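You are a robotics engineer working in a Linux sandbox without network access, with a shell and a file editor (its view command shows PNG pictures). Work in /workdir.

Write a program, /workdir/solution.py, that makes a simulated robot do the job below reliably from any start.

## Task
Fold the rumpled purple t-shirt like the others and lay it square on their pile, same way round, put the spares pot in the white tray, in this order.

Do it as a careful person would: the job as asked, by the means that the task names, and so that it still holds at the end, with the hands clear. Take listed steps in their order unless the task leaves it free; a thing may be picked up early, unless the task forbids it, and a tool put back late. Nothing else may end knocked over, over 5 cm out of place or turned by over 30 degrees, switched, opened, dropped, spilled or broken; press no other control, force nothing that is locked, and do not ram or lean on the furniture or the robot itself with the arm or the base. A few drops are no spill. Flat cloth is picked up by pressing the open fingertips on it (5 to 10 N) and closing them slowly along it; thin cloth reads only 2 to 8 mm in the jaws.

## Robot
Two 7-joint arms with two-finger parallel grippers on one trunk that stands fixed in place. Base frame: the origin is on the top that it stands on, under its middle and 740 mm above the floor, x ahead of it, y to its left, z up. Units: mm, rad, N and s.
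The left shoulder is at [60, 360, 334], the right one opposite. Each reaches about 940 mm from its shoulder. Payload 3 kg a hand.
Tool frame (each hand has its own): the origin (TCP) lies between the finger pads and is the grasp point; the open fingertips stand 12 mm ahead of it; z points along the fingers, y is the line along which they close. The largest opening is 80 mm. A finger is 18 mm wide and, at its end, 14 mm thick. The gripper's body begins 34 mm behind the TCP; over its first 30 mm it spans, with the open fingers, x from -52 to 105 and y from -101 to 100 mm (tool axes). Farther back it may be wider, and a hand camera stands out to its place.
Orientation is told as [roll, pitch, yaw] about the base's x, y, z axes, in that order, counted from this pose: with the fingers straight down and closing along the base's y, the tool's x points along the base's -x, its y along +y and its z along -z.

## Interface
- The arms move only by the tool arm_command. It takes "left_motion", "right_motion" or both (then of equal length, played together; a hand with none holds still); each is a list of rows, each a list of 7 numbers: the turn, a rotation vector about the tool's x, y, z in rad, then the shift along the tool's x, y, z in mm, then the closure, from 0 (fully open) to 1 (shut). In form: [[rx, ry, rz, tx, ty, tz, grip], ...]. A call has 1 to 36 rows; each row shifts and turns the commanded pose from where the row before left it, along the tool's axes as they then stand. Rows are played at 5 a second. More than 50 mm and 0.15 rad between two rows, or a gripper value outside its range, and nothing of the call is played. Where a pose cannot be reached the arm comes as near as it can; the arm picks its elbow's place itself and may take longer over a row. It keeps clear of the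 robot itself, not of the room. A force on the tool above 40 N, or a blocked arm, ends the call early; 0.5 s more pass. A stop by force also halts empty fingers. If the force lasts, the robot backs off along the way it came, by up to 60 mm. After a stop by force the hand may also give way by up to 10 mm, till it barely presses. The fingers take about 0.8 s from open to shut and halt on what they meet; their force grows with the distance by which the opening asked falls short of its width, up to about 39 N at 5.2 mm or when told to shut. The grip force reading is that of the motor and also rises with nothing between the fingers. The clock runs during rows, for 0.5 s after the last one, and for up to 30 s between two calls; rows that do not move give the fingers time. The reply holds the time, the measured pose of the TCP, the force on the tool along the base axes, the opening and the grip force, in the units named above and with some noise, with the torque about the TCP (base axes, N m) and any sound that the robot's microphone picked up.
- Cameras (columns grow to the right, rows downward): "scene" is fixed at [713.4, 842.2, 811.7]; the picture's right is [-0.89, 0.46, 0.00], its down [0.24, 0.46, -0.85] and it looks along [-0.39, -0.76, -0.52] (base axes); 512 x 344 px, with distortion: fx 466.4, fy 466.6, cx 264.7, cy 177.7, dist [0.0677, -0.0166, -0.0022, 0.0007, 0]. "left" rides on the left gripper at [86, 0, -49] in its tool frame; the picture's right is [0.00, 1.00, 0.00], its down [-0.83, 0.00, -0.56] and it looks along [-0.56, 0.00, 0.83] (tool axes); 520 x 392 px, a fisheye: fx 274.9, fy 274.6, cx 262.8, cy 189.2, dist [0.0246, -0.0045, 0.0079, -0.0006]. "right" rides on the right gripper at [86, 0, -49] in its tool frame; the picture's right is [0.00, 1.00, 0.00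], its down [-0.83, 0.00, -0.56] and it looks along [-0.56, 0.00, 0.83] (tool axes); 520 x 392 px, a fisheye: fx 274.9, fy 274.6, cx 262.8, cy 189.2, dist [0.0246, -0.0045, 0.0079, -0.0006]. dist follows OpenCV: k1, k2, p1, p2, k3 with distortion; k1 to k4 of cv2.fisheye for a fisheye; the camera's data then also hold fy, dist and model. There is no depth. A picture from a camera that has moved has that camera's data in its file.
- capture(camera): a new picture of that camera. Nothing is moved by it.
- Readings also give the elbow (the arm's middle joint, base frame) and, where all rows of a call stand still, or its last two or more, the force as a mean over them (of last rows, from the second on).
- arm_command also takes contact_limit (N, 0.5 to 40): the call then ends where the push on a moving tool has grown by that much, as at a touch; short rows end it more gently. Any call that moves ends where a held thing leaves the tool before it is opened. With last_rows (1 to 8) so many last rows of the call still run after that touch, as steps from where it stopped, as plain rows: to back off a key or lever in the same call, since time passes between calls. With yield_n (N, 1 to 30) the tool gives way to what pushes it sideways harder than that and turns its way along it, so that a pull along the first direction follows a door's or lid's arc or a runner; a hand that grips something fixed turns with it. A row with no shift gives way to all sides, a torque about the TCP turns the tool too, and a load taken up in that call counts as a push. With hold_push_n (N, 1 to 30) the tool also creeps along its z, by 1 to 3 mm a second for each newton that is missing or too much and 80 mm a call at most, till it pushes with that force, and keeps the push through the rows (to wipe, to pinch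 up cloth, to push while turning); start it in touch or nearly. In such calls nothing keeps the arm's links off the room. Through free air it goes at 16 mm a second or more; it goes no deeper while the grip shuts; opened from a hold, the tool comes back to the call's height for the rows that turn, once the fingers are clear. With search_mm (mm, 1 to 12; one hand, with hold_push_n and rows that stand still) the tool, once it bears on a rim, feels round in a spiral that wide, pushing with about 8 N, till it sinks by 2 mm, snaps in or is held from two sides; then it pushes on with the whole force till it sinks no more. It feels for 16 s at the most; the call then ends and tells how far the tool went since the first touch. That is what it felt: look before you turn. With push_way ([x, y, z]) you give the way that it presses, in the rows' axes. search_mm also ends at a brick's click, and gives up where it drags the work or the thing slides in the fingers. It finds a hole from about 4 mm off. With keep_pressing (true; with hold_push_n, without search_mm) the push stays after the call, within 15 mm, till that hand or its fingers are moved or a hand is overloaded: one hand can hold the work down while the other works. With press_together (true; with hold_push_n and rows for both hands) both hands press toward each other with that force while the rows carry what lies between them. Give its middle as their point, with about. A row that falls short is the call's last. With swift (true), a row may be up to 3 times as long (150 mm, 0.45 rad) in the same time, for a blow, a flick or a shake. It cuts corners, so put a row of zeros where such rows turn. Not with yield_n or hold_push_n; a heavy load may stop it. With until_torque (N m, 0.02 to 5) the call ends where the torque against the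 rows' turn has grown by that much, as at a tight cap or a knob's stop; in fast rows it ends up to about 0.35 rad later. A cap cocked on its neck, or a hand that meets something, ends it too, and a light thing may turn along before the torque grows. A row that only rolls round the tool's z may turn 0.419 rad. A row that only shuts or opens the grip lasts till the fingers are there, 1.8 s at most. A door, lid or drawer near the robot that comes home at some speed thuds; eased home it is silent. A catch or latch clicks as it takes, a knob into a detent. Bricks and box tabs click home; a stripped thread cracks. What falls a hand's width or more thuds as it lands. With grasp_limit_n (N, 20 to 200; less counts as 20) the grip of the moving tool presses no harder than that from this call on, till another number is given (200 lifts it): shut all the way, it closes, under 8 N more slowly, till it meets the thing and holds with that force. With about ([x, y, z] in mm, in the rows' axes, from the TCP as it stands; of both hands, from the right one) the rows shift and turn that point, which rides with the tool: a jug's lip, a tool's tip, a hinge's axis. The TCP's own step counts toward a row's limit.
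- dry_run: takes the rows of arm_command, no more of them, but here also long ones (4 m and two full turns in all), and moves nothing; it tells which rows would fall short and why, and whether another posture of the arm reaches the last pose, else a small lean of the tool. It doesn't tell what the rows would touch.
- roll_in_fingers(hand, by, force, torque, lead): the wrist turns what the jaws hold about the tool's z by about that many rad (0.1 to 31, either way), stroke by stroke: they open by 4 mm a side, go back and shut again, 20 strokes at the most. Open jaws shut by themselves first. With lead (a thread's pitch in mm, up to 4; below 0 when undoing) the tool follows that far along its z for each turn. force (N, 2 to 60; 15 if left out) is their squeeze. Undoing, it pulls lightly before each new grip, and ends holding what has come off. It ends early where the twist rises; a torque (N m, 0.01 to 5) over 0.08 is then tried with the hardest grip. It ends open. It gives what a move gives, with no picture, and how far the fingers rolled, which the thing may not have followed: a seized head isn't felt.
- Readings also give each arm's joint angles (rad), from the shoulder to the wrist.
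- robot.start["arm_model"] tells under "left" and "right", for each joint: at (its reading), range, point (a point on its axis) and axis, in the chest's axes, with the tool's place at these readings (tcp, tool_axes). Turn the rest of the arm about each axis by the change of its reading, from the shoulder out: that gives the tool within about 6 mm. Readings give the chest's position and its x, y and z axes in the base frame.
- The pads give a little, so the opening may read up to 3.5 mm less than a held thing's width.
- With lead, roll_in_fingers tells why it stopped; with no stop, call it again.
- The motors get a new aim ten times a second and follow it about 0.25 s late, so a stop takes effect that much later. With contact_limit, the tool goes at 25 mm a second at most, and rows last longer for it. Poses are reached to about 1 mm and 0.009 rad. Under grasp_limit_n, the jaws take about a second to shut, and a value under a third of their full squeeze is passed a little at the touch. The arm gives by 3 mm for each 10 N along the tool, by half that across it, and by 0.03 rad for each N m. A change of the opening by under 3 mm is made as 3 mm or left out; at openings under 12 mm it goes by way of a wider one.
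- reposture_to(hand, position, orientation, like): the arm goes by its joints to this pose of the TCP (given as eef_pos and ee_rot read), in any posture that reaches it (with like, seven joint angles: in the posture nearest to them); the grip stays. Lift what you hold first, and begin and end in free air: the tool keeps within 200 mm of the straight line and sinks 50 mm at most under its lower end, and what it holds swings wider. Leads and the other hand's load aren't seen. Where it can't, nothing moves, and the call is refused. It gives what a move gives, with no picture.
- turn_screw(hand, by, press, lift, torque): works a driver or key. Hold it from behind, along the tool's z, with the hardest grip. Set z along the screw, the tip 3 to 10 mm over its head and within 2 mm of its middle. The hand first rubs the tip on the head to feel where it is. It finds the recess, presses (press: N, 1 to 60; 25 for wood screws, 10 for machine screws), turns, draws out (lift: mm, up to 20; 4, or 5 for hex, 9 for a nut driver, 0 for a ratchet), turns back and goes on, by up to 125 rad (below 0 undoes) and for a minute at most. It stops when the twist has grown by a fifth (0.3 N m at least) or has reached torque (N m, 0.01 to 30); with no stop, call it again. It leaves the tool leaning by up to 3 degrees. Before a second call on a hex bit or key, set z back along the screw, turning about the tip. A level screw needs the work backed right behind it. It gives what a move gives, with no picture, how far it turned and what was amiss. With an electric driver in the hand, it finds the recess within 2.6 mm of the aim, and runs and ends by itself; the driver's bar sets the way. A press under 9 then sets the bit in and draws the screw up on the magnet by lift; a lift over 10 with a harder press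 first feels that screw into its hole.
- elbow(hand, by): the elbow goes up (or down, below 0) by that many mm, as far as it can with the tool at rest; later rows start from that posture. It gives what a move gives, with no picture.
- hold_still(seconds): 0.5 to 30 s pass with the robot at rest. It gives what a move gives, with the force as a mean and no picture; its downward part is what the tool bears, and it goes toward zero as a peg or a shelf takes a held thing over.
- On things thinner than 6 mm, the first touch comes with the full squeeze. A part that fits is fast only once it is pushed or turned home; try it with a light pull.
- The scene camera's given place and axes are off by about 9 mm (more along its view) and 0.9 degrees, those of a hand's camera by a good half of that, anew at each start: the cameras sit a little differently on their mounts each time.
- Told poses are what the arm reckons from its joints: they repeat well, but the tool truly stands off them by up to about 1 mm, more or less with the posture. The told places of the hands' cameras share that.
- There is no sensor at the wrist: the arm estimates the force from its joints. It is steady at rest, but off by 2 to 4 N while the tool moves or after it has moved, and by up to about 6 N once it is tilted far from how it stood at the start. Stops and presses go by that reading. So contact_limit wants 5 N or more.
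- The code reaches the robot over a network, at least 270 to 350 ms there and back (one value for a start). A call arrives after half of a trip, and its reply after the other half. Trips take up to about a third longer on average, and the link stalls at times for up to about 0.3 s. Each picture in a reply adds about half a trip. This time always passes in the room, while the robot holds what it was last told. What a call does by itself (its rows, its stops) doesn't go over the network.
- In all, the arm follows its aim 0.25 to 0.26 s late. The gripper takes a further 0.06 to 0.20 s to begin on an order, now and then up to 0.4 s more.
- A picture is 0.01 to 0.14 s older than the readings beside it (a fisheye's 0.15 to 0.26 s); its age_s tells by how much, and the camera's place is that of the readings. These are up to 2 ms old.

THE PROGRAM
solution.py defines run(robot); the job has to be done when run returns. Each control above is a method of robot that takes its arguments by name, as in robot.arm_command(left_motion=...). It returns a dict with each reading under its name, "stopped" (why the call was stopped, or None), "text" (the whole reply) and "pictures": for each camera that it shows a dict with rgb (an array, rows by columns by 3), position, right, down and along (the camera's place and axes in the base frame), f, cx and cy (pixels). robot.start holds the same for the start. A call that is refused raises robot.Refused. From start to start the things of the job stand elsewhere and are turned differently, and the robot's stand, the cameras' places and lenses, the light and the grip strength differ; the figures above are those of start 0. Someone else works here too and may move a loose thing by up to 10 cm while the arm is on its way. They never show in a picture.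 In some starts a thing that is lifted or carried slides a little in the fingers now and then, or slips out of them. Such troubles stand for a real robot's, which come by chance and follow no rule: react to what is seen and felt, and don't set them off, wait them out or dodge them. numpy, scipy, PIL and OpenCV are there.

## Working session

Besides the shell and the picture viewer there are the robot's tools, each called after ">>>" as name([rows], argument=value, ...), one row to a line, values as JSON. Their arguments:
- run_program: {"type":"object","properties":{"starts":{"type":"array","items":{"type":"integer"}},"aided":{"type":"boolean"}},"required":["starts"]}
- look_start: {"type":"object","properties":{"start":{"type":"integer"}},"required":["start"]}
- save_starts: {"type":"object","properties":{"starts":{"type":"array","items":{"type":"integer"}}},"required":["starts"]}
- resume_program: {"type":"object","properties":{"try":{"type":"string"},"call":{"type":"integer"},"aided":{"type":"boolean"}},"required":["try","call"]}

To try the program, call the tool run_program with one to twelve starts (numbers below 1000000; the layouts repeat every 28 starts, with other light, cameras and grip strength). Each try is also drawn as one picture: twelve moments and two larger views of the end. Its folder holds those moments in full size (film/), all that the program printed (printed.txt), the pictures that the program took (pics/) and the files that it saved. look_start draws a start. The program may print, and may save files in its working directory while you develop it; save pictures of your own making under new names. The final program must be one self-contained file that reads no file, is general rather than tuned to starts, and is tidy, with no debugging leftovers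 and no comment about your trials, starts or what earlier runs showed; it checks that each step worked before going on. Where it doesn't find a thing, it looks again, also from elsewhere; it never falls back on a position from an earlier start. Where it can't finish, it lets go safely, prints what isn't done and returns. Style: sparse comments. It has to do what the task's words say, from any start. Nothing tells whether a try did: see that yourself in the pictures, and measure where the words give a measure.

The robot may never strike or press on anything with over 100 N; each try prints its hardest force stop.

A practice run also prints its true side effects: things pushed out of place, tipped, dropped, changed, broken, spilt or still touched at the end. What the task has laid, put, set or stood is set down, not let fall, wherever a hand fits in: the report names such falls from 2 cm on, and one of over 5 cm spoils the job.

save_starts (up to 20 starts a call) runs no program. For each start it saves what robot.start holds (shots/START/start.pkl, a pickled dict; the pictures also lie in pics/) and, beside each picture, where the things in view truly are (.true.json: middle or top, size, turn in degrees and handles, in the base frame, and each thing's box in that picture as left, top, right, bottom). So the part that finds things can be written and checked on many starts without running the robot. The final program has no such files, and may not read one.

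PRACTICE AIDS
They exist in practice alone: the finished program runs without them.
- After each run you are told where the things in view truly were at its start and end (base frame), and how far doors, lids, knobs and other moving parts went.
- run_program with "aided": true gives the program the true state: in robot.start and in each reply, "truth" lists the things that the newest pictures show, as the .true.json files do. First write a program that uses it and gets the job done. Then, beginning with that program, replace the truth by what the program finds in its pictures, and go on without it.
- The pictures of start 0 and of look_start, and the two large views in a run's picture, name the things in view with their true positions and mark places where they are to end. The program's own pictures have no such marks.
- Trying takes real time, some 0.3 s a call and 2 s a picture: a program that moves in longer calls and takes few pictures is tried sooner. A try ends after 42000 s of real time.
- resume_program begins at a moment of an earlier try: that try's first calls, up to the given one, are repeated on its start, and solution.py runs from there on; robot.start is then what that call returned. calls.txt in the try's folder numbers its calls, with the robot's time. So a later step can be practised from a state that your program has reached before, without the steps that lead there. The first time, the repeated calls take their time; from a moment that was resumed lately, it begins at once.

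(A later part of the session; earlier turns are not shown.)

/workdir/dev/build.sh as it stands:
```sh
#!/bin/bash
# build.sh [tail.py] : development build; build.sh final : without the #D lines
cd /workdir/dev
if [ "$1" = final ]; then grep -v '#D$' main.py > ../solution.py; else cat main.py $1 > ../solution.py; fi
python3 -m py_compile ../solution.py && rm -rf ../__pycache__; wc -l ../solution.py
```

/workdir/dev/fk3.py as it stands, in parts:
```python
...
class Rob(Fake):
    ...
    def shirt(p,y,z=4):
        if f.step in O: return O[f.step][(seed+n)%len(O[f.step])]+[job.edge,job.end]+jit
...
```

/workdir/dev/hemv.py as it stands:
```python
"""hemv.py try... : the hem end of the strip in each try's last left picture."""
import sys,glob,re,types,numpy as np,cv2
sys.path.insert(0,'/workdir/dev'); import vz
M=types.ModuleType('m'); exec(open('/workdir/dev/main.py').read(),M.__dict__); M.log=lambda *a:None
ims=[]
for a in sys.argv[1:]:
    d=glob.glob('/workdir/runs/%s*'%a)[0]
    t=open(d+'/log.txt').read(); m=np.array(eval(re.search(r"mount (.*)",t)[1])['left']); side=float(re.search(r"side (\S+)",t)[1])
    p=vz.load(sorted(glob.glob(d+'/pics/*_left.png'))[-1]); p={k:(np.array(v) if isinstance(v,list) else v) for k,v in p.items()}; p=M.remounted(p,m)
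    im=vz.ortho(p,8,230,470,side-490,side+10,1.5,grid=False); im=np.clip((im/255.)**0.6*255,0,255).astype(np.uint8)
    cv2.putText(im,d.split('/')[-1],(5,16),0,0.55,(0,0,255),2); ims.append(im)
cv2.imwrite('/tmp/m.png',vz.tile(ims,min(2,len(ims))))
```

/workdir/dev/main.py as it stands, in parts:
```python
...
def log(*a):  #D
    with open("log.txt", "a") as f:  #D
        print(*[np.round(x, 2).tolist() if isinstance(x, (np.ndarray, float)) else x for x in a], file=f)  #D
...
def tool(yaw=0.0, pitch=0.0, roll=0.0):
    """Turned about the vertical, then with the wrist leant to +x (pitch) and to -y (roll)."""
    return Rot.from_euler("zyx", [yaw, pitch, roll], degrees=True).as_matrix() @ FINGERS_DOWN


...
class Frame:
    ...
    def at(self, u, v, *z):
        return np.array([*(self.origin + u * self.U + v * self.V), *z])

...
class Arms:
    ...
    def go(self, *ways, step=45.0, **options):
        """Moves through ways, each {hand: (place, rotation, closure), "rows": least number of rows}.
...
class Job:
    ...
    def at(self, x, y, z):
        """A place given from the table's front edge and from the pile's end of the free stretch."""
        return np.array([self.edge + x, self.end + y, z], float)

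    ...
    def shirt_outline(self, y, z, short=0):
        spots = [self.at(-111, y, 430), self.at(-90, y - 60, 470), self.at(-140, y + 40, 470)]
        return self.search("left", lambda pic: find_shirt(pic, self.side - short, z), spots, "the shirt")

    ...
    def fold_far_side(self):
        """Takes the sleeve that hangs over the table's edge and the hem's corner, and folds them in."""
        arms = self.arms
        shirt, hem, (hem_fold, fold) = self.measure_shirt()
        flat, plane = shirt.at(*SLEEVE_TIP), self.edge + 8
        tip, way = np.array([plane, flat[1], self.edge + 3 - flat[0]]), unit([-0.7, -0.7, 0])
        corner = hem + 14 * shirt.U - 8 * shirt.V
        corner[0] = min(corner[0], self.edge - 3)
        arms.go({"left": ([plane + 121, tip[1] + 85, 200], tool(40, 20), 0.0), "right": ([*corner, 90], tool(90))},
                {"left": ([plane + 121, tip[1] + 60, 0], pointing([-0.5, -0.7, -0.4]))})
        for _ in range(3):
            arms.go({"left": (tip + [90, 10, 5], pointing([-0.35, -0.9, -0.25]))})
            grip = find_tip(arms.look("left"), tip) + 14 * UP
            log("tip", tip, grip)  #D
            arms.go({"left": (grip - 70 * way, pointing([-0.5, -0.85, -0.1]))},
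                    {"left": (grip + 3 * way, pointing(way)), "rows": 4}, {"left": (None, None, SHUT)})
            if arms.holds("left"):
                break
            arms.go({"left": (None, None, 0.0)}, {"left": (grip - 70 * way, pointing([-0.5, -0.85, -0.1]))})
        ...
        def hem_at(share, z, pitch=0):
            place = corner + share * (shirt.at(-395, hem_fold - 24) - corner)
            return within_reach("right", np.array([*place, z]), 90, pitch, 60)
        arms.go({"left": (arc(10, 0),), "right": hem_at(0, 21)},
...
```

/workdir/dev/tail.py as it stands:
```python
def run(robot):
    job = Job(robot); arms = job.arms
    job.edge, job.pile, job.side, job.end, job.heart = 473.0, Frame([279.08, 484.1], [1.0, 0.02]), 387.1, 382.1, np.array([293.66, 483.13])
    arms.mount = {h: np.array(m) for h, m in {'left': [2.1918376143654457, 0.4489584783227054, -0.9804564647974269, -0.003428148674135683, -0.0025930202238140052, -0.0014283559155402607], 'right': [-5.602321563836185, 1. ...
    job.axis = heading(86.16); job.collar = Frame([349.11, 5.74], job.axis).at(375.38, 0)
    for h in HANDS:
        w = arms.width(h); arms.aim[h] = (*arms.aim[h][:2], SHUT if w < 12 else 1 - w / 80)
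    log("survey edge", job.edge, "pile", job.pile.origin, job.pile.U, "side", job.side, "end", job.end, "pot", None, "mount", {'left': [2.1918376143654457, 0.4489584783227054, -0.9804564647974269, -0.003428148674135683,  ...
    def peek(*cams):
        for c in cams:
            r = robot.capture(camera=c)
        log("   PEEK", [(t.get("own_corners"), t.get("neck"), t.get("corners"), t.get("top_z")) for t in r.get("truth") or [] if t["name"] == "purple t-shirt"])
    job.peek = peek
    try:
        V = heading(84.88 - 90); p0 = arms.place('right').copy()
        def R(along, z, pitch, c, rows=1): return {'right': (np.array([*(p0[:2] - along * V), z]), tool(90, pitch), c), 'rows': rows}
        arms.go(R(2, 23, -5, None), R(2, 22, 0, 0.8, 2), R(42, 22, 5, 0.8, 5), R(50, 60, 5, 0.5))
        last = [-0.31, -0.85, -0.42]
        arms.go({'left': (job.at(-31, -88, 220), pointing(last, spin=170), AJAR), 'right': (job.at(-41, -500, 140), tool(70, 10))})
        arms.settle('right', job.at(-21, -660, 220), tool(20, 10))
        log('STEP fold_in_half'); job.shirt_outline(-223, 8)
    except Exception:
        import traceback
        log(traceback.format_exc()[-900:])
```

View /tmp/m.png

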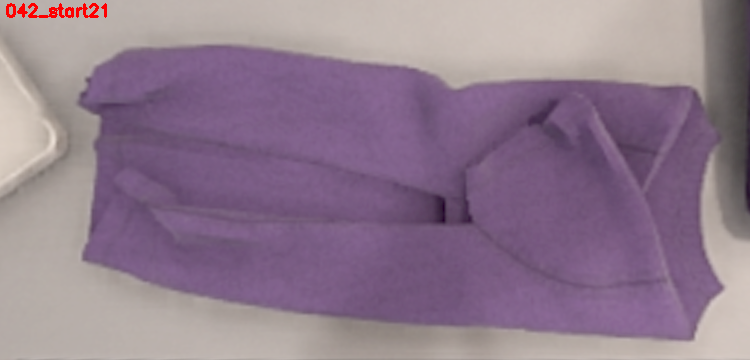

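```bash
cd /workdir/dev; cat > var2.sh <<'E'
#!/bin/bash
# var2.sh run_start yaw du dv ajar over u_end [more code]: hem corner pinch variant
python3 mktail.py $1 "job.fold_far_side()
log('STEP fold_in_half'); job.shirt_outline(-223, 8)
$8"
python3 - <<P
s=open('main.py').read()
for a,b in (("corner = hem + 14 * shirt.U - 8 * shirt.V","corner = hem + $3 * shirt.U - $4 * shirt.V"),
 ('"right": ([*corner, 90], tool(90))','"right": ([*corner, 90], tool($2), $5)'),
 ("np.array([*place, z]), 90, pitch, 60","np.array([*place, z]), $2, pitch, 60"),
 ("min(corner[0], self.edge - 3)","min(corner[0], self.edge + 3)"),
 ("shirt.at(-395, hem_fold - 24)","shirt.at($7, hem_fold - $6)")):
    assert s.count(a)==1,a
    s=s.replace(a,b)
open('../solution.py','w').write(s+open('tail.py').read())
P
E
chmod +x var2.sh; ./var2.sh 041_start21 45 9 9 0.5 28 -395
```

```text
(no output)
```

>>> resume_program(try="041_start21", call=41, aided=true)

```text
start 21: the program ran to its end; ended at 144 s after 15 calls; force stops 0; side effects: none; picture: runs/043_start21/film.png
truly, at the start (base frame, mm): purple t-shirt middle [277.0, 157.0, 22.0], its own corners (two of the hem, then the upper outer ends) [[322.0, 189.0, 3.0], [274.0, 150.0, 2.0], [233.0, 211.0, 1.0], [343.0, 53.0, 2.0]], the middle of its top edge [239.0, 113.0, 2.0], 22% lying open; spares pot middle [104.0, -213.0, 17.0], turned 63.0 degrees; order tray top [321.0, -135.0, 4.0], turned 125.0 degrees; white tray middle [321.0, -135.0, 11.0], turned 125.0 degrees
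truly, at the end (base frame, mm): purple t-shirt middle [362.0, 173.0, 9.0], its own corners (two of the hem, then the upper outer ends) [[391.0, -22.0, 16.0], [302.0, -55.0, 8.0], [433.0, 279.0, 8.0], [301.0, 280.0, 29.0]], the middle of its top edge [376.0, 362.0, 2.0], 47% lying open; spares pot middle [104.0, -213.0, 17.0], turned 63.0 degrees; order tray top [321.0, -135.0, 4.0], turned 125.0 degrees; white tray middle [321.0, -135.0, 11.0], turned 125.0 degrees
```

```bash
cd /workdir/dev; ./var2.sh 041_start21 0 10 11 0.5 40 -392
```

```text
(no output)
```

>>> resume_program(try="041_start21", call=41, aided=true)

```text
start 21: the program ran to its end; ended at 145 s after 15 calls; force stops 0; side effects: none; picture: runs/044_start21/film.png
truly, at the start (base frame, mm): purple t-shirt middle [277.0, 157.0, 22.0], its own corners (two of the hem, then the upper outer ends) [[322.0, 189.0, 3.0], [274.0, 150.0, 2.0], [233.0, 211.0, 1.0], [343.0, 53.0, 2.0]], the middle of its top edge [239.0, 113.0, 2.0], 22% lying open; spares pot middle [104.0, -213.0, 17.0], turned 63.0 degrees; order tray top [321.0, -135.0, 4.0], turned 125.0 degrees; white tray middle [321.0, -135.0, 11.0], turned 125.0 degrees
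truly, at the end (base frame, mm): purple t-shirt middle [358.0, 174.0, 9.0], its own corners (two of the hem, then the upper outer ends) [[386.0, -29.0, 25.0], [288.0, -49.0, 10.0], [436.0, 276.0, 6.0], [308.0, 286.0, 32.0]], the middle of its top edge [380.0, 360.0, 2.0], 45% lying open; spares pot middle [104.0, -213.0, 17.0], turned 63.0 degrees; order tray top [321.0, -135.0, 4.0], turned 125.0 degrees; white tray middle [321.0, -135.0, 11.0], turned 125.0 degrees
```

```bash
cd /workdir/dev; ./var2.sh 041_start21 90 11 5 0.62 32 -398
```

```text
(no output)
```

>>> resume_program(try="041_start21", call=41, aided=true)

```text
start 21: the program ran to its end; ended at 144 s after 15 calls; force stops 0; side effects: none; picture: runs/045_start21/film.png
truly, at the start (base frame, mm): purple t-shirt middle [277.0, 157.0, 22.0], its own corners (two of the hem, then the upper outer ends) [[322.0, 189.0, 3.0], [274.0, 150.0, 2.0], [233.0, 211.0, 1.0], [343.0, 53.0, 2.0]], the middle of its top edge [239.0, 113.0, 2.0], 22% lying open; spares pot middle [104.0, -213.0, 17.0], turned 63.0 degrees; order tray top [321.0, -135.0, 4.0], turned 125.0 degrees; white tray middle [321.0, -135.0, 11.0], turned 125.0 degrees
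truly, at the end (base frame, mm): purple t-shirt middle [358.0, 179.0, 9.0], its own corners (two of the hem, then the upper outer ends) [[388.0, -27.0, 13.0], [299.0, -49.0, 9.0], [428.0, 287.0, 7.0], [300.0, 288.0, 26.0]], the middle of its top edge [370.0, 366.0, 2.0], 47% lying open; spares pot middle [104.0, -213.0, 17.0], turned 63.0 degrees; order tray top [321.0, -135.0, 4.0], turned 125.0 degrees; white tray middle [321.0, -135.0, 11.0], turned 125.0 degrees
```

```bash
cd /workdir/dev; ./var2.sh 041_start21 135 11 11 0.5 30 -395
```

```text
(no output)
```

>>> resume_program(try="041_start21", call=41, aided=true)

```text
start 21: the program ran to its end; ended at 145 s after 15 calls; force stops 0; side effects: none; picture: runs/046_start21/film.png
truly, at the start (base frame, mm): purple t-shirt middle [277.0, 157.0, 22.0], its own corners (two of the hem, then the upper outer ends) [[322.0, 189.0, 3.0], [274.0, 150.0, 2.0], [233.0, 211.0, 1.0], [343.0, 53.0, 2.0]], the middle of its top edge [239.0, 113.0, 2.0], 22% lying open; spares pot middle [104.0, -213.0, 17.0], turned 63.0 degrees; order tray top [321.0, -135.0, 4.0], turned 125.0 degrees; white tray middle [321.0, -135.0, 11.0], turned 125.0 degrees
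truly, at the end (base frame, mm): purple t-shirt middle [355.0, 180.0, 9.0], its own corners (two of the hem, then the upper outer ends) [[386.0, -33.0, 29.0], [293.0, -46.0, 11.0], [429.0, 283.0, 6.0], [302.0, 291.0, 33.0]], the middle of its top edge [374.0, 365.0, 2.0], 44% lying open; spares pot middle [104.0, -213.0, 17.0], turned 63.0 degrees; order tray top [321.0, -135.0, 4.0], turned 125.0 degrees; white tray middle [321.0, -135.0, 11.0], turned 125.0 degrees
```

```bash
cd /workdir/dev; python3 hemv.py 043 044 045 046; for r in 043 044 045 046; do grep -B3 "^far fold" ../runs/${r}_*/log.txt | grep -E "  r |EMPTY" | cut -c1-130; grep -E "TEXT|Error|Setback" ../runs/${r}_*/log.txt | cut -c1-200; done
```

```text
  r n=10 t=122.4 [470.3, -45.4, 14.6] off [0.44, 0.82, 2.3] w 3.0 F [-2.4, 0.2, 7.4] q [0.6, 0.5, 0.1, 2.3, -0.1, 0.3, -0.1]
  r n=10 t=122.9 [469.1, -44.1, 14.5] off [1.12, 0.92, 2.2] w 4.1 F [-2.6, -0.4, 7.0] q [0.6, 0.5, 0.0, 2.3, -0.0, 0.3, 0.7]
  r n=10 t=122.3 [474.3, -43.8, 14.6] off [0.25, 0.78, 2.3] w 2.6 F [-2.7, -0.2, 7.2] q [0.5, 0.6, 0.1, 2.3, -0.2, 0.3, -0.8]
  r n=10 t=122.6 [469.3, -43.1, 14.1] off [1.23, 0.92, 1.8] w 4.1 F [-1.2, 1.3, 7.0] q [0.5, 0.6, 0.1, 2.3, -0.2, 0.3, -1.5]
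```

View /tmp/m.png

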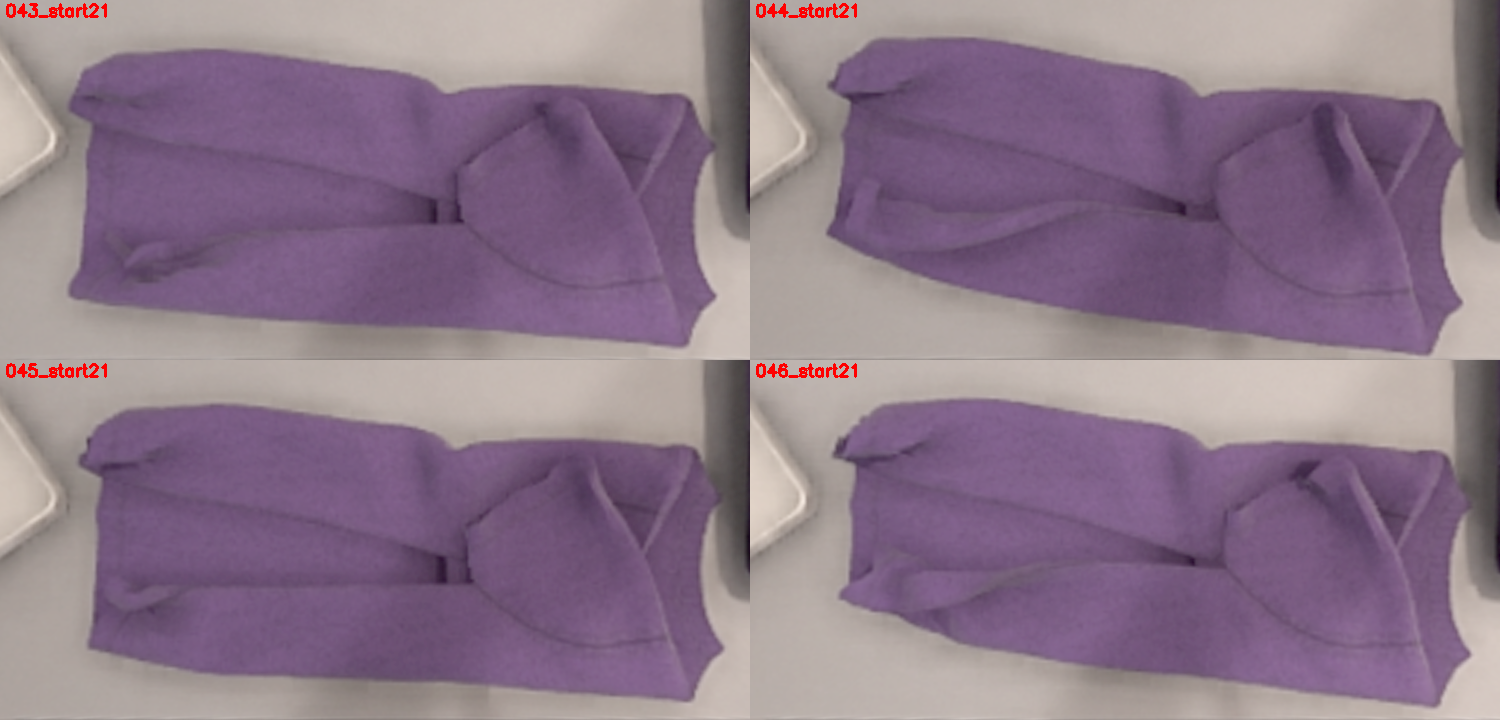

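```bash
cd /workdir/dev; python3 - <<'E'
s=open('main.py').read()
for a,b in (("corner = hem + 14 * shirt.U - 8 * shirt.V","corner = hem + 11 * shirt.U - 5 * shirt.V"),
 ('''        arms.go({"left": ([plane + 121, tip[1] + 85, 200], tool(40, 20), 0.0), "right": ([*corner, 90], tool(90))},
''','''        arms.go({"left": ([plane + 121, tip[1] + 85, 200], tool(40, 20), 0.0),
                 "right": ([*corner, 90], tool(90), 0.62)},
'''),
 ("min(corner[0], self.edge - 3)","min(corner[0], self.edge + 3)"),
 ("shirt.at(-395, hem_fold - 24)","shirt.at(-399, hem_fold - 28)")):
    assert s.count(a)==1,a
    s=s.replace(a,b)
open('main.py','w').write(s)
E
./build.sh
```

```text
1044 ../solution.py
```

>>> run_program(starts=[56,57,58,59,60,61,62,64,65,66,75,77])

```text
start 56: the program ran to its end; ended at 265 s after 109 calls; force stops 0; side effects: none; picture: runs/047_start56/film.png
truly, at the start (base frame, mm): purple t-shirt middle [244.0, 104.0, 22.0], its own corners (two of the hem, then the upper outer ends) [[299.0, 110.0, 3.0], [238.0, 100.0, 2.0], [232.0, 173.0, 1.0], [248.0, -19.0, 2.0]], the middle of its top edge [189.0, 86.0, 2.0], 22% lying open; spares pot middle [40.0, -150.0, 17.0], turned 95.0 degrees; order tray top [315.0, -341.0, 4.0], turned -136.0 degrees; white tray middle [315.0, -341.0, 11.0], turned -136.0 degrees
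truly, at the end (base frame, mm): purple t-shirt middle [275.0, 485.0, 55.0], its own corners (two of the hem, then the upper outer ends) [[187.0, 414.0, 44.0], [188.0, 520.0, 55.0], [222.0, 443.0, 70.0], [224.0, 540.0, 53.0]], the middle of its top edge [171.0, 490.0, 45.0], 26% lying open; spares pot middle [313.0, -345.0, 21.0], turned 85.0 degrees; order tray top [315.0, -341.0, 4.0], turned -136.0 degrees; white tray middle [315.0, -341.0, 11.0], turned -136.0 degrees; folded purple t-shirt middle [275.0, 485.0, 31.0], turned 91.0 degrees

start 57: the program ran to its end; ended at 258 s after 111 calls; force stops 0; side effects: none; picture: runs/047_start57/film.png
truly, at the start (base frame, mm): purple t-shirt middle [212.0, 45.0, 22.0], its own corners (two of the hem, then the upper outer ends) [[264.0, 65.0, 3.0], [208.0, 40.0, 2.0], [184.0, 110.0, 1.0], [247.0, -73.0, 2.0]], the middle of its top edge [164.0, 14.0, 2.0], 22% lying open; spares pot middle [131.0, -145.0, 17.0], turned -120.0 degrees; order tray top [295.0, -222.0, 4.0], turned 94.0 degrees; white tray middle [295.0, -222.0, 11.0], turned 94.0 degrees
truly, at the end (base frame, mm): purple t-shirt middle [274.0, 482.0, 55.0], its own corners (two of the hem, then the upper outer ends) [[193.0, 407.0, 43.0], [196.0, 531.0, 47.0], [222.0, 429.0, 68.0], [215.0, 510.0, 51.0]], the middle of its top edge [155.0, 489.0, 35.0], 29% lying open; spares pot middle [297.0, -224.0, 21.0], turned -141.0 degrees; order tray top [295.0, -222.0, 4.0], turned 94.0 degrees; white tray middle [295.0, -222.0, 11.0], turned 94.0 degrees; folded purple t-shirt middle [275.0, 485.0, 31.0], turned 91.0 degrees; folded purple t-shirt middle [265.0, 481.0, 10.0], turned 89.0 degrees

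start 58: the program ran to its end; ended at 274 s after 119 calls; force stops 0; side effects: none; picture: runs/047_start58/film.png
truly, at the start (base frame, mm): purple t-shirt middle [313.0, 123.0, 22.0], its own corners (two of the hem, then the upper outer ends) [[358.0, 156.0, 3.0], [310.0, 116.0, 2.0], [268.0, 176.0, 1.0], [380.0, 19.0, 1.0]], the middle of its top edge [276.0, 79.0, 2.0], 22% lying open; spares pot middle [52.0, -177.0, 17.0], turned -151.0 degrees; order tray top [277.0, -146.0, 4.0], turned -162.0 degrees
truly, at the end (base frame, mm): purple t-shirt middle [271.0, 481.0, 55.0], its own corners (two of the hem, then the upper outer ends) [[183.0, 391.0, 38.0], [184.0, 566.0, 49.0], [239.0, 430.0, 66.0], [202.0, 520.0, 49.0]], the middle of its top edge [166.0, 477.0, 43.0], 28% lying open; spares pot middle [276.0, -144.0, 21.0], turned 139.0 degrees; order tray top [277.0, -146.0, 4.0], turned -162.0 degrees; white tray middle [277.0, -146.0, 11.0], turned -162.0 degrees; folded purple t-shirt middle [275.0, 485.0, 31.0], turned 91.0 degrees; folded purple t-shirt middle [265.0, 481.0, 10.0], turned 89.0 degrees
Not done: folding the shirt on to the pile, because it does not lie square on the pile.

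start 59: the program ran to its end; ended at 256 s after 111 calls; force stops 0; side effects: none; picture: runs/047_start59/film.png
truly, at the start (base frame, mm): purple t-shirt middle [279.0, 13.0, 22.0], its own corners (two of the hem, then the upper outer ends) [[334.0, 13.0, 3.0], [273.0, 9.0, 2.0], [275.0, 83.0, 1.0], [270.0, -110.0, 2.0]], the middle of its top edge [222.0, 0.0, 2.0], 22% lying open; spares pot middle [64.0, -194.0, 17.0], turned -101.0 degrees; order tray top [256.0, -355.0, 4.0], turned 148.0 degrees; white tray middle [256.0, -355.0, 11.0], turned 148.0 degrees
truly, at the end (base frame, mm): purple t-shirt middle [274.0, 489.0, 55.0], its own corners (two of the hem, then the upper outer ends) [[192.0, 406.0, 47.0], [179.0, 564.0, 39.0], [231.0, 440.0, 71.0], [215.0, 522.0, 53.0]], the middle of its top edge [162.0, 492.0, 42.0], 29% lying open; spares pot middle [255.0, -358.0, 21.0], turned 178.0 degrees; order tray top [256.0, -355.0, 4.0], turned 148.0 degrees; white tray middle [256.0, -355.0, 11.0], turned 148.0 degrees; folded purple t-shirt middle [277.0, 484.0, 31.0], turned 92.0 degrees

start 60: the program ran to its end; ended at 185 s after 86 calls; force stops 2, the hardest at 60 N; side effects: none; picture: runs/047_start60/film.png
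truly, at the start (base frame, mm): purple t-shirt middle [252.0, -136.0, 22.0], its own corners (two of the hem, then the upper outer ends) [[303.0, -112.0, 3.0], [248.0, -142.0, 2.0], [219.0, -74.0, 1.0], [297.0, -250.0, 2.0]], the middle of its top edge [207.0, -171.0, 2.0], 22% lying open; spares pot middle [251.0, -412.0, 17.0], turned -67.0 degrees; order tray top [132.0, -645.0, 4.0], turned 135.0 degrees; white tray middle [132.0, -645.0, 11.0], turned 135.0 degrees
truly, at the end (base frame, mm): purple t-shirt middle [367.0, -136.0, -1.0], its own corners (two of the hem, then the upper outer ends) [[450.0, -369.0, 12.0], [280.0, -352.0, 15.0], [418.0, -27.0, 6.0], [479.0, -53.0, -120.0]], the middle of its top edge [358.0, 54.0, 2.0], 61% lying open; spares pot middle [131.0, -645.0, 21.0], turned -67.0 degrees; order tray top [132.0, -645.0, 4.0], turned 135.0 degrees; white tray middle [132.0, -645.0, 11.0], turned 135.0 degrees; folded purple t-shirt middle [265.0, 181.0, 10.0], turned 89.0 degrees; folded purple t-shirt middle [275.0, 185.0, 31.0], turned 91.0 degrees
Not done: folding the shirt on to the pile, because the hanging sleeve was missed.

start 61: the program ran to its end; ended at 275 s after 115 calls; force stops 0; side effects: none; picture: runs/047_start61/film.png
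truly, at the start (base frame, mm): purple t-shirt middle [270.0, 14.0, 22.0], its own corners (two of the hem, then the upper outer ends) [[309.0, 54.0, 3.0], [268.0, 7.0, 2.0], [217.0, 60.0, 1.0], [352.0, -78.0, 1.0]], the middle of its top edge [239.0, -35.0, 2.0], 22% lying open; spares pot middle [168.0, -218.0, 17.0], turned 78.0 degrees; order tray top [343.0, -257.0, 4.0], turned 10.0 degrees; white tray middle [343.0, -257.0, 11.0], turned 10.0 degrees
truly, at the end (base frame, mm): purple t-shirt middle [272.0, 483.0, 56.0], its own corners (two of the hem, then the upper outer ends) [[179.0, 390.0, 44.0], [189.0, 544.0, 46.0], [222.0, 442.0, 68.0], [194.0, 500.0, 43.0]], the middle of its top edge [162.0, 487.0, 42.0], 28% lying open; spares pot middle [339.0, -260.0, 21.0], turned 28.0 degrees; order tray top [343.0, -257.0, 4.0], turned 10.0 degrees; white tray middle [343.0, -257.0, 11.0], turned 10.0 degrees; folded purple t-shirt middle [275.0, 485.0, 31.0], turned 91.0 degrees; folded purple t-shirt middle [265.0, 481.0, 10.0], turned 89.0 degrees
Not done: folding the shirt on to the pile, because it does not lie square on the pile.

start 62: the program ran to its end; ended at 192 s after 100 calls; force stops 2, the hardest at 68 N; side effects: none; picture: runs/047_start62/film.png
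truly, at the start (base frame, mm): purple t-shirt middle [197.0, 118.0, 22.0], its own corners (two of the hem, then the upper outer ends) [[252.0, 131.0, 3.0], [192.0, 114.0, 2.0], [178.0, 186.0, 1.0], [217.0, -3.0, 1.0]], the middle of its top edge [145.0, 93.0, 2.0], 22% lying open; spares pot middle [201.0, -173.0, 17.0], turned 126.0 degrees; order tray top [340.0, -311.0, 4.0], turned -65.0 degrees; white tray middle [340.0, -311.0, 11.0], turned -65.0 degrees
truly, at the end (base frame, mm): purple t-shirt middle [378.0, 167.0, -2.0], its own corners (two of the hem, then the upper outer ends) [[485.0, -53.0, 1.0], [282.0, -50.0, 14.0], [419.0, 272.0, 11.0], [482.0, 244.0, -130.0]], the middle of its top edge [367.0, 351.0, 2.0], 59% lying open; spares pot middle [342.0, -312.0, 21.0], turned 77.0 degrees; order tray top [340.0, -311.0, 4.0], turned -65.0 degrees; white tray middle [340.0, -311.0, 11.0], turned -65.0 degrees; folded purple t-shirt middle [265.0, 481.0, 10.0], turned 89.0 degrees; folded purple t-shirt middle [275.0, 485.0, 31.0], turned 91.0 degrees
Not done: folding the shirt on to the pile, because the hanging sleeve was missed.

start 64: the program ran to its end; ended at 265 s after 109 calls; force stops 0; side effects: none; picture: runs/047_start64/film.png
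truly, at the start (base frame, mm): purple t-shirt middle [214.0, 146.0, 22.0], its own corners (two of the hem, then the upper outer ends) [[255.0, 184.0, 3.0], [212.0, 139.0, 2.0], [164.0, 195.0, 1.0], [291.0, 50.0, 2.0]], the middle of its top edge [181.0, 99.0, 2.0], 22% lying open; spares pot middle [166.0, -131.0, 17.0], turned 176.0 degrees; order tray top [312.0, -290.0, 4.0], turned 127.0 degrees; white tray middle [312.0, -290.0, 11.0], turned 127.0 degrees
truly, at the end (base frame, mm): purple t-shirt middle [279.0, 493.0, 57.0], its own corners (two of the hem, then the upper outer ends) [[194.0, 437.0, 61.0], [193.0, 542.0, 44.0], [245.0, 441.0, 73.0], [239.0, 560.0, 59.0]], the middle of its top edge [175.0, 496.0, 44.0], 26% lying open; spares pot middle [309.0, -292.0, 21.0], turned 176.0 degrees; order tray top [312.0, -290.0, 4.0], turned 127.0 degrees; white tray middle [312.0, -290.0, 11.0], turned 127.0 degrees; folded purple t-shirt middle [275.0, 485.0, 31.0], turned 91.0 degrees; folded purple t-shirt middle [265.0, 481.0, 10.0], turned 89.0 degrees

start 65: the program ran to its end; ended at 264 s after 109 calls; force stops 0; side effects: none; picture: runs/047_start65/film.png
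truly, at the start (base frame, mm): purple t-shirt middle [305.0, 34.0, 22.0], its own corners (two of the hem, then the upper outer ends) [[354.0, 60.0, 3.0], [301.0, 28.0, 2.0], [269.0, 95.0, 1.0], [354.0, -79.0, 2.0]], the middle of its top edge [261.0, -3.0, 2.0], 22% lying open; spares pot middle [95.0, -211.0, 17.0], turned -94.0 degrees; order tray top [231.0, -282.0, 4.0], turned 91.0 degrees; white tray middle [231.0, -282.0, 11.0], turned 91.0 degrees
truly, at the end (base frame, mm): purple t-shirt middle [278.0, 487.0, 56.0], its own corners (two of the hem, then the upper outer ends) [[189.0, 451.0, 50.0], [198.0, 530.0, 47.0], [230.0, 430.0, 63.0], [233.0, 533.0, 67.0]], the middle of its top edge [167.0, 492.0, 43.0], 26% lying open; spares pot middle [233.0, -284.0, 21.0], turned -125.0 degrees; order tray top [231.0, -282.0, 4.0], turned 91.0 degrees; white tray middle [231.0, -282.0, 11.0], turned 91.0 degrees; folded purple t-shirt middle [275.0, 485.0, 31.0], turned 91.0 degrees; folded purple t-shirt middle [265.0, 481.0, 10.0], turned 89.0 degrees

start 66: the program ran to its end; ended at 267 s after 115 calls; force stops 0; side effects: none; picture: runs/047_start66/film.png
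truly, at the start (base frame, mm): purple t-shirt middle [302.0, 28.0, 22.0], its own corners (two of the hem, then the upper outer ends) [[357.0, 41.0, 3.0], [297.0, 24.0, 2.0], [283.0, 96.0, 1.0], [322.0, -93.0, 2.0]], the middle of its top edge [250.0, 3.0, 2.0], 22% lying open; spares pot middle [104.0, -170.0, 17.0], turned -29.0 degrees; order tray top [342.0, -178.0, 4.0], turned 96.0 degrees; white tray middle [342.0, -178.0, 11.0], turned 96.0 degrees
truly, at the end (base frame, mm): purple t-shirt middle [273.0, 485.0, 56.0], its own corners (two of the hem, then the upper outer ends) [[195.0, 419.0, 46.0], [196.0, 529.0, 47.0], [233.0, 433.0, 74.0], [208.0, 518.0, 58.0]], the middle of its top edge [165.0, 496.0, 43.0], 27% lying open; spares pot middle [344.0, -180.0, 21.0], turned -59.0 degrees; order tray top [342.0, -178.0, 4.0], turned 96.0 degrees; white tray middle [342.0, -178.0, 11.0], turned 96.0 degrees; folded purple t-shirt middle [275.0, 485.0, 31.0], turned 91.0 degrees; folded purple t-shirt middle [265.0, 481.0, 10.0], turned 89.0 degrees

start 75: the program ran to its end; ended at 252 s after 109 calls; force stops 0; side effects: none; picture: runs/047_start75/film.png
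truly, at the start (base frame, mm): purple t-shirt middle [302.0, -194.0, 22.0], its own corners (two of the hem, then the upper outer ends) [[357.0, -184.0, 3.0], [296.0, -198.0, 2.0], [285.0, -126.0, 1.0], [316.0, -316.0, 2.0]], the middle of its top edge [249.0, -217.0, 2.0], 22% lying open; spares pot middle [112.0, -581.0, 17.0], turned -134.0 degrees; order tray top [286.0, -549.0, 4.0], turned 104.0 degrees; white tray middle [286.0, -549.0, 11.0], turned 104.0 degrees
truly, at the end (base frame, mm): purple t-shirt middle [277.0, 181.0, 56.0], its own corners (two of the hem, then the upper outer ends) [[183.0, 91.0, 50.0], [194.0, 214.0, 48.0], [237.0, 131.0, 77.0], [206.0, 194.0, 57.0]], the middle of its top edge [168.0, 200.0, 43.0], 27% lying open; spares pot middle [284.0, -550.0, 21.0], turned -115.0 degrees; order tray top [286.0, -549.0, 4.0], turned 104.0 degrees; white tray middle [286.0, -549.0, 11.0], turned 104.0 degrees; folded purple t-shirt middle [275.0, 185.0, 31.0], turned 91.0 degrees; folded purple t-shirt middle [265.0, 181.0, 10.0], turned 89.0 degrees

start 77: the program ran to its end; ended at 302 s after 154 calls; force stops 1, the hardest at 87 N; side effects: order pot on the floor; order pot was dropped, not set down; picture: runs/047_start77/film.png
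truly, at the start (base frame, mm): purple t-shirt middle [277.0, 157.0, 22.0], its own corners (two of the hem, then the upper outer ends) [[322.0, 189.0, 3.0], [274.0, 150.0, 2.0], [233.0, 211.0, 1.0], [343.0, 53.0, 2.0]], the middle of its top edge [239.0, 113.0, 2.0], 22% lying open; spares pot middle [104.0, -213.0, 17.0], turned 63.0 degrees; order tray top [321.0, -135.0, 4.0], turned 125.0 degrees; white tray middle [321.0, -135.0, 11.0], turned 125.0 degrees
truly, at the end (base frame, mm): purple t-shirt middle [275.0, 486.0, 54.0], its own corners (two of the hem, then the upper outer ends) [[187.0, 409.0, 44.0], [193.0, 576.0, 49.0], [228.0, 441.0, 59.0], [210.0, 506.0, 48.0]], the middle of its top edge [159.0, 497.0, 43.0], 30% lying open; spares pot middle [26.0, 100.0, -722.0], turned 149.0 degrees; order tray top [321.0, -135.0, 4.0], turned 125.0 degrees; folded purple t-shirt middle [275.0, 485.0, 31.0], turned 91.0 degrees; folded purple t-shirt middle [265.0, 481.0, 10.0], turned 89.0 degrees; white tray middle [321.0, -135.0, 11.0], turned 125.0 degrees
Not done: folding the shirt on to the pile, because it does not lie square on the pile.
Not done: stowing the pot, because a move ended early (stopped (right hand): the force on the tool passed its limit at 87 N (the readings are from after the stop); the commanded pose is now the measured one).
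```

```bash
cd /workdir; python3 dev/fin.py 047; for n in 60 62; do echo == $n; sed -n '/STEP fold_far_side/,/RESULT/p' runs/047_start$n/log.txt | cut -c1-260; done
```

```text
== 60
STEP fold_far_side
  l settle t=108.0 [398.7, -153.3, 341.2] q [0.8, 0.5, 0.0, 1.4, 0.4, 1.7, 0.8] dev 0.03 None
  l n=1 t=109.3 [398.9, -153.2, 341.1] off [0.0, 0.17, -0.19] w 48.2 F [-0.8, 0.0, -1.8] q [0.8, 0.5, 0.0, 1.4, 0.4, 1.7, 0.8]
   look left []
shirt neck [354.89, 57.05] hem [446.0, -366.0] diag 432.75 axis 83.34 near v [-65, -76, -76, -70, -62, -73, -76]
  l n=15 t=114.0 [594.6, 9.9, -0.6] off [-0.4, 0.13, -0.6] w 79.9 F [-1.7, -1.6, 1.6] q [0.3, 1.1, 0.1, 1.4, 1.0, 1.4, 0.6]
  r n=15 t=114.0 [442.5, -354.4, 90.2] off [0.19, 0.09, 0.2] w 29.7 F [0.3, 0.5, 2.1] q [-0.3, 0.1, 0.2, 2.8, -0.1, 0.3, -1.5]
  l n=3 t=115.7 [563.6, -39.9, -109.9] off [-0.4, 0.33, 0.1] w 79.9 F [-1.8, -2.4, 1.6] q [0.2, 1.4, 0.2, 1.3, 1.3, 1.2, 0.5]
   look left []
tip [474.0, -50.23, -115.0] [474.0, -78.67, -122.6]
  l n=7 t=119.8 [471.7, -80.4, -123.2] off [-0.18, 0.39, -0.6] w 0.0 F [-1.6, -1.9, 1.0] q [0.3, 1.7, 0.3, 0.9, 1.0, 1.6, 0.6]
  l n=4 t=122.3 [522.8, -29.0, -122.6] off [-0.7, 0.17, 0.0] w 79.7 F [-1.4, -2.1, 1.1] q [0.2, 1.5, 0.2, 1.2, 1.2, 1.4, 0.5]
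  l n=2 t=123.6 [563.6, -39.7, -110.7] off [-0.4, 0.53, -0.7] w 79.7 F [-1.5, -2.6, 1.3] q [0.2, 1.4, 0.2, 1.3, 1.3, 1.2, 0.5]
   look left []
tip [474.0, -50.23, -115.0] [474.0, -78.28, -124.65]
  l n=7 t=127.6 [471.3, -80.0, -125.2] off [-0.58, 0.4, -0.55] w 0.0 F [-0.8, -1.0, 2.1] q [0.3, 1.7, 0.3, 0.9, 1.0, 1.6, 0.6]
  l n=4 t=130.2 [522.8, -28.4, -125.1] off [-0.7, 0.39, -0.45] w 79.6 F [-1.6, -2.7, 1.5] q [0.2, 1.5, 0.2, 1.2, 1.2, 1.4, 0.5]
  l n=2 t=131.5 [562.9, -39.8, -110.2] off [-1.1, 0.43, -0.2] w 79.6 F [-2.2, -2.4, 0.8] q [0.2, 1.4, 0.2, 1.3, 1.3, 1.2, 0.5]
   look left []
tip [474.0, -50.23, -115.0] [474.0, -82.16, -124.68]
  l n=7 t=135.6 [471.1, -84.3, -125.1] off [-0.78, -0.02, -0.42] w 0.0 F [-1.3, -2.4, 1.3] q [0.3, 1.7, 0.3, 0.9, 1.0, 1.6, 0.6]
  l n=4 t=138.8 [522.9, -34.1, -125.2] off [-0.6, -1.44, -0.52] w 79.6 F [-1.8, -2.0, 2.4] q [0.2, 1.5, 0.2, 1.2, 1.1, 1.4, 0.5]
RESULT FAILED folding the shirt on to the pile the hanging sleeve was missed
== 62
STEP fold_far_side
  l settle t=102.6 [400.8, 147.7, 341.3] q [0.5, -0.1, -0.1, 2.1, 0.2, 1.7, 0.4] dev 0.1 None
  l n=1 t=103.9 [400.9, 147.8, 341.3] off [0.0, -0.2, 0.01] w 47.6 F [-0.2, 2.4, -1.4] q [0.5, -0.1, -0.1, 2.1, 0.2, 1.7, 0.4]
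   look left []
shirt neck [366.85, 359.09] hem [481.0, -55.0] diag 429.54 axis 86.6 near v [-91, -97, -95, -87, -82, -87, -88]
  l n=15 t=108.5 [596.9, 325.1, -0.5] off [-0.1, 0.1, -0.5] w 79.6 F [-0.3, 2.4, -2.7] q [-0.2, 1.0, -0.0, 1.5, 0.7, 1.6, 0.4]
  r n=15 t=108.5 [471.0, -43.7, 89.7] off [0.0, 0.02, -0.3] w 29.6 F [-0.7, -2.2, 1.3] q [0.5, 0.4, 0.1, 2.3, -0.1, 0.5, -0.8]
  l n=4 t=110.2 [567.0, 274.9, -125.4] off [1.0, -0.1, 0.29] w 79.6 F [-2.6, 0.4, -1.6] q [-0.2, 1.3, 0.1, 1.4, 0.9, 1.5, 0.4]
   look left []
tip [476.0, 265.0, -130.69] [476.0, 218.91, -126.73]
  l n=7 t=114.1 [473.6, 217.2, -127.4] off [-0.28, 0.41, -0.67] w 0.0 F [-1.0, 3.0, -2.4] q [-0.2, 1.5, 0.1, 1.3, 0.7, 1.8, 0.3]
  l n=4 t=116.4 [525.3, 268.8, -126.9] off [-0.2, 0.39, -0.17] w 79.9 F [-3.1, 1.5, -2.4] q [-0.2, 1.4, 0.1, 1.3, 0.8, 1.7, 0.3]
  l n=2 t=117.6 [565.6, 275.8, -126.5] off [-0.4, 0.8, -0.81] w 79.9 F [-2.0, 0.7, -2.6] q [-0.2, 1.3, 0.1, 1.4, 0.9, 1.5, 0.4]
   look left []
tip [476.0, 265.0, -130.69] [476.0, 221.09, -125.9]
  l n=7 t=121.6 [473.5, 218.8, -126.0] off [-0.38, -0.17, -0.1] w 0.0 F [-1.4, 2.0, -1.4] q [-0.1, 1.5, 0.1, 1.3, 0.7, 1.8, 0.3]
  l n=4 t=124.8 [525.3, 269.8, -125.7] off [-0.2, -0.79, 0.2] w 79.6 F [-1.4, 2.1, -1.4] q [-0.3, 1.4, 0.1, 1.3, 0.8, 1.7, 0.3]
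  l n=2 t=126.1 [565.4, 274.5, -125.1] off [-0.6, -0.5, 0.59] w 79.6 F [-2.7, 0.3, -1.9] q [-0.3, 1.3, 0.1, 1.4, 0.9, 1.5, 0.4]
   look left []
tip [476.0, 265.0, -130.69] [476.0, 221.52, -125.87]
  l n=7 t=130.1 [473.8, 218.8, -125.9] off [-0.08, -0.59, -0.03] w 0.0 F [-0.2, 2.9, -2.1] q [-0.1, 1.5, 0.1, 1.3, 0.7, 1.8, 0.3]
  l n=4 t=132.5 [524.9, 270.4, -126.2] off [-0.6, -0.61, -0.33] w 79.9 F [-1.2, 0.5, -2.1] q [-0.3, 1.4, 0.1, 1.3, 0.8, 1.7, 0.3]
RESULT FAILED folding the shirt on to the pile the hanging sleeve was missed
```

```bash
cd /workdir; sed -n '/STEP check_pile/,$p' runs/047_start77/log.txt | cut -c1-230
```

```text
STEP check_pile
  r settle t=215.0 [402.6, -259.0, 331.5] q [0.2, -0.2, 0.0, 2.3, 0.1, 1.7, 0.2] dev 0.01 None
  r n=1 t=216.2 [402.7, -258.7, 331.4] off [-0.2, 0.46, 0.11] w 48.4 F [2.4, 2.4, -1.0] q [0.2, -0.2, 0.0, 2.3, 0.1, 1.7, 0.2]
  l settle t=218.9 [388.1, 485.3, 321.4] q [-0.2, -0.2, -0.0, 2.3, -0.2, 1.6, -0.2] dev 0.03 None
  l n=1 t=220.2 [388.4, 485.1, 321.3] off [0.12, 0.23, 0.01] w 48.4 F [1.9, 1.4, -0.5] q [-0.2, -0.2, -0.0, 2.3, -0.2, 1.6, -0.2]
   look left []
   skew 0.33 0.01
final [271.0, 483.5] [1.0, 0.0] 226.0 213.0 from [279.41, 482.84]
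RESULT FAILED folding the shirt on to the pile it does not lie square on the pile
  r n=2 t=222.1 [416.8, -259.0, 362.1] off [-0.08, 0.16, 0.09] w 48.4 F [2.2, 1.4, -3.2] q [0.2, -0.2, 0.0, 2.2, 0.1, 1.7, 0.2]
  r settle t=223.2 [424.0, -259.0, 361.7] q [0.2, -0.2, -0.0, 2.1, 0.1, 1.7, 0.2] dev 0.0 None
  l n=2 t=224.4 [402.1, 484.9, 352.1] off [-0.16, 0.03, 0.09] w 48.4 F [-1.3, 1.1, -1.2] q [-0.2, -0.2, -0.0, 2.2, -0.1, 1.7, -0.2]
  l settle t=225.7 [423.9, 420.5, 360.8] q [-0.2, -0.2, 0.0, 2.2, -0.1, 1.7, -0.1] dev 0.05 None
  r settle t=226.9 [403.1, -259.1, 331.5] q [0.2, -0.2, 0.0, 2.3, 0.1, 1.7, 0.2] dev 0.01 None
   look right []
   tray 0.76 [320.0, -140.0]
  r settle t=229.1 [403.2, -259.1, 331.6] q [0.2, -0.2, 0.0, 2.3, 0.1, 1.7, 0.2] dev 0.01 None
   look right []
  r settle t=231.1 [363.8, -139.5, 241.4] q [0.3, -0.1, 0.2, 2.4, 0.3, 1.4, 0.4] dev 0.16 None
   look right []
   tray 0.78 [324.0, -138.0]
STEP pot [105.55, -213.55] [324.0, -138.0] 59.52 -223.35
  r settle t=234.9 [154.8, -154.9, 118.8] q [0.6, -0.0, 0.4, 2.8, 0.1, 1.2, 0.1] dev 0.44 None
  r n=1 t=236.3 [155.0, -154.8, 118.9] off [0.33, 0.21, -0.23] w 79.9 F [1.7, 3.0, -0.9] q [0.6, -0.0, 0.4, 2.8, 0.1, 1.2, 0.1]
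   look right []
pot [105.55, -213.55] [101.88, -215.34] 50.0 44.0
  r n=2 t=238.1 [125.9, -185.8, 65.1] off [-0.54, 0.27, 0.54] w 79.9 F [2.7, 2.8, -0.1] q [0.6, 0.1, 0.4, 2.9, 0.1, 0.9, 0.1]
   look right []
pot close [151.8, -263.36]
SETBACK the pot is not where it was
  r n=4 t=240.2 [175.4, -127.2, 173.7] off [-0.16, 0.34, 0.01] w 79.9 F [1.0, 2.2, -0.6] q [0.6, -0.1, 0.4, 2.6, 0.1, 1.4, 0.1]
  r settle t=242.7 [403.3, -258.5, 331.8] q [0.2, -0.2, 0.0, 2.3, 0.1, 1.7, 0.2] dev 0.04 None
  r n=1 t=244.8 [402.9, -259.7, 331.4] off [0.0, -0.54, 0.11] w 48.1 F [0.5, 0.4, 0.4] q [0.2, -0.2, 0.0, 2.3, 0.1, 1.7, 0.2]
   look right []
   tray 0.76 [322.0, -144.0]
  r settle t=247.2 [402.9, -259.2, 330.9] q [0.2, -0.2, 0.0, 2.3, 0.1, 1.7, 0.2] dev 0.03 None
   look right []
  r settle t=249.2 [365.7, -144.0, 240.7] q [0.5, -0.1, 0.0, 2.4, 0.3, 1.4, 0.4] dev 0.02 None
   look right []
   tray 0.79 [326.0, -136.0]
STEP pot [148.3, -261.1] [326.0, -136.0] -4.34 -217.27
  r settle t=257.3 [220.1, -235.3, 119.0] q [0.5, -0.1, 0.1, 2.8, 0.2, 1.1, 0.1] dev 0.06 None
  r n=1 t=258.7 [220.0, -235.4, 118.9] off [-0.11, -0.44, -0.23] w 79.9 F [0.6, 3.9, 0.3] q [0.5, -0.1, 0.1, 2.8, 0.2, 1.1, 0.1]
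   look right []
pot [148.3, -261.1] [147.18, -261.47] 20.0 44.0
  r n=2 t=260.5 [183.2, -248.2, 64.7] off [0.12, 0.2, 0.14] w 79.9 F [1.0, 2.3, -1.4] q [0.5, 0.1, 0.1, 2.9, 0.2, 0.9, 0.1]
   look right []
pot close [149.2, -260.47]
  r n=4 t=263.6 [157.0, -257.7, 34.4] off [7.8, 2.77, 9.4] w 79.9 F [2.3, 1.5, 0.5] q [0.5, 0.2, 0.1, 3.0, 0.3, 0.7, 0.0]
   TEXT out of reach ["right hand out of reach, approached as far as the arm can: row 4 (row 4: the arm would meet the robot's body; short by 13.0 mm and 0.0 rad)"]
  r n=3 t=266.5 [157.1, -257.8, 34.4] off [0.1, -0.1, 0.0] w 35.8 F [2.1, 1.4, 0.7] q [0.5, 0.2, 0.1, 3.0, 0.3, 0.7, 0.0]
  r n=16 t=270.5 [326.3, -136.1, 60.4] off [0.3, -0.1, -0.6] w 35.8 F [0.2, 3.4, -0.6] q [0.5, 0.3, 0.0, 2.5, 0.4, 1.0, 0.2]
   look right []
   tray 0.89 [318.0, -136.0]
  r n=6 t=273.2 [325.5, -135.6, 40.3] off [-0.5, 0.4, 13.3] w 35.6 F [1.1, -0.2, -1.0] q [0.5, 0.4, 0.0, 2.5, 0.4, 0.9, 0.2]
   TEXT stopped in row 5 (right hand): the force on the tool changed by as much as was asked; the commanded pose now lies on the row's line, as far along as the tool got ["stopped in row 5 (right hand): the force on the tool chang
  r n=1 t=274.2 [326.2, -136.0, 61.5] off [0.2, -0.0, 0.5] w 35.6 F [1.7, 1.5, -1.9] q [0.5, 0.3, 0.0, 2.5, 0.4, 1.0, 0.2]
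  r n=16 t=278.2 [157.5, -257.5, 48.9] off [0.5, 0.2, 0.33] w 35.6 F [1.3, 2.5, -0.8] q [0.5, 0.1, 0.1, 3.0, 0.3, 0.8, 0.0]
  r n=6 t=280.0 [157.3, -257.7, 36.0] off [0.3, 0.0, 13.0] w 35.8 F [0.3, 2.6, -1.7] q [0.5, 0.2, 0.1, 3.0, 0.3, 0.7, 0.0]
   TEXT stopped in row 5 (right hand): the force on the tool changed by as much as was asked; the commanded pose now lies on the row's line, as far along as the tool got ["stopped in row 5 (right hand): the force on the tool chang
  r n=1 t=281.1 [156.9, -257.6, 47.9] off [-0.1, 0.1, -0.67] w 35.8 F [0.9, 4.4, -1.4] q [0.5, 0.1, 0.1, 3.0, 0.3, 0.8, 0.0]
  r settle t=283.4 [402.9, -259.2, 331.7] q [0.2, -0.2, -0.0, 2.3, 0.1, 1.7, 0.2] dev 0.01 None
  r n=1 t=284.6 [403.0, -259.3, 331.3] off [0.1, -0.14, 0.01] w 47.7 F [2.0, 2.8, -2.0] q [0.2, -0.2, -0.0, 2.3, 0.1, 1.7, 0.2]
   look right []
   tray 0.76 [322.0, -144.0]
  r settle t=286.9 [403.0, -259.3, 331.3] q [0.2, -0.2, -0.0, 2.3, 0.1, 1.7, 0.2] dev 0.01 None
   look right []
  r settle t=288.9 [342.6, -139.2, 391.3] q [0.5, -0.3, 0.0, 2.2, 0.3, 1.7, 0.5] dev 0.01 None
   look right []
  r settle t=291.5 [342.4, -399.8, 391.6] q [-0.1, -0.5, 0.0, 2.3, -0.1, 1.8, -0.1] dev 0.0 None
   look right []
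  r settle t=294.4 [423.1, -379.3, 291.5] q [-0.1, -0.1, 0.0, 2.3, -0.0, 1.6, -0.0] dev 0.03 None
   look right []
  r settle t=296.3 [410.3, -448.8, 326.0] q [-0.1, -0.2, -0.0, 2.3, -0.1, 1.6, -0.2] dev 0.2 stopped (right hand): the force on the tool passed its limit at 87 N (the readings are from after the stop); the commanded pose is now th
RESULT FAILED stowing the pot a move ended early (stopped (right hand): the force on the tool passed its limit at 87 N (the readings are from after the stop); the commanded pose is now the measured one)
  l n=2 t=297.6 [438.1, 420.8, 391.5] off [0.22, -0.04, -0.51] w 48.4 F [1.3, 1.0, -3.2] q [-0.2, -0.2, 0.0, 2.1, -0.1, 1.8, -0.1]
  l settle t=298.8 [423.5, 420.8, 361.4] q [-0.2, -0.2, 0.0, 2.2, -0.1, 1.7, -0.1] dev 0.04 None
  r n=2 t=300.0 [423.4, -448.6, 357.2] off [-0.72, 0.54, 0.37] w 47.7 F [1.8, 2.8, -3.0] q [-0.1, -0.2, -0.0, 2.2, -0.1, 1.7, -0.2]
  r settle t=301.8 [423.2, -258.7, 361.3] q [0.2, -0.2, 0.0, 2.1, 0.1, 1.7, 0.2] dev 0.02 None
```

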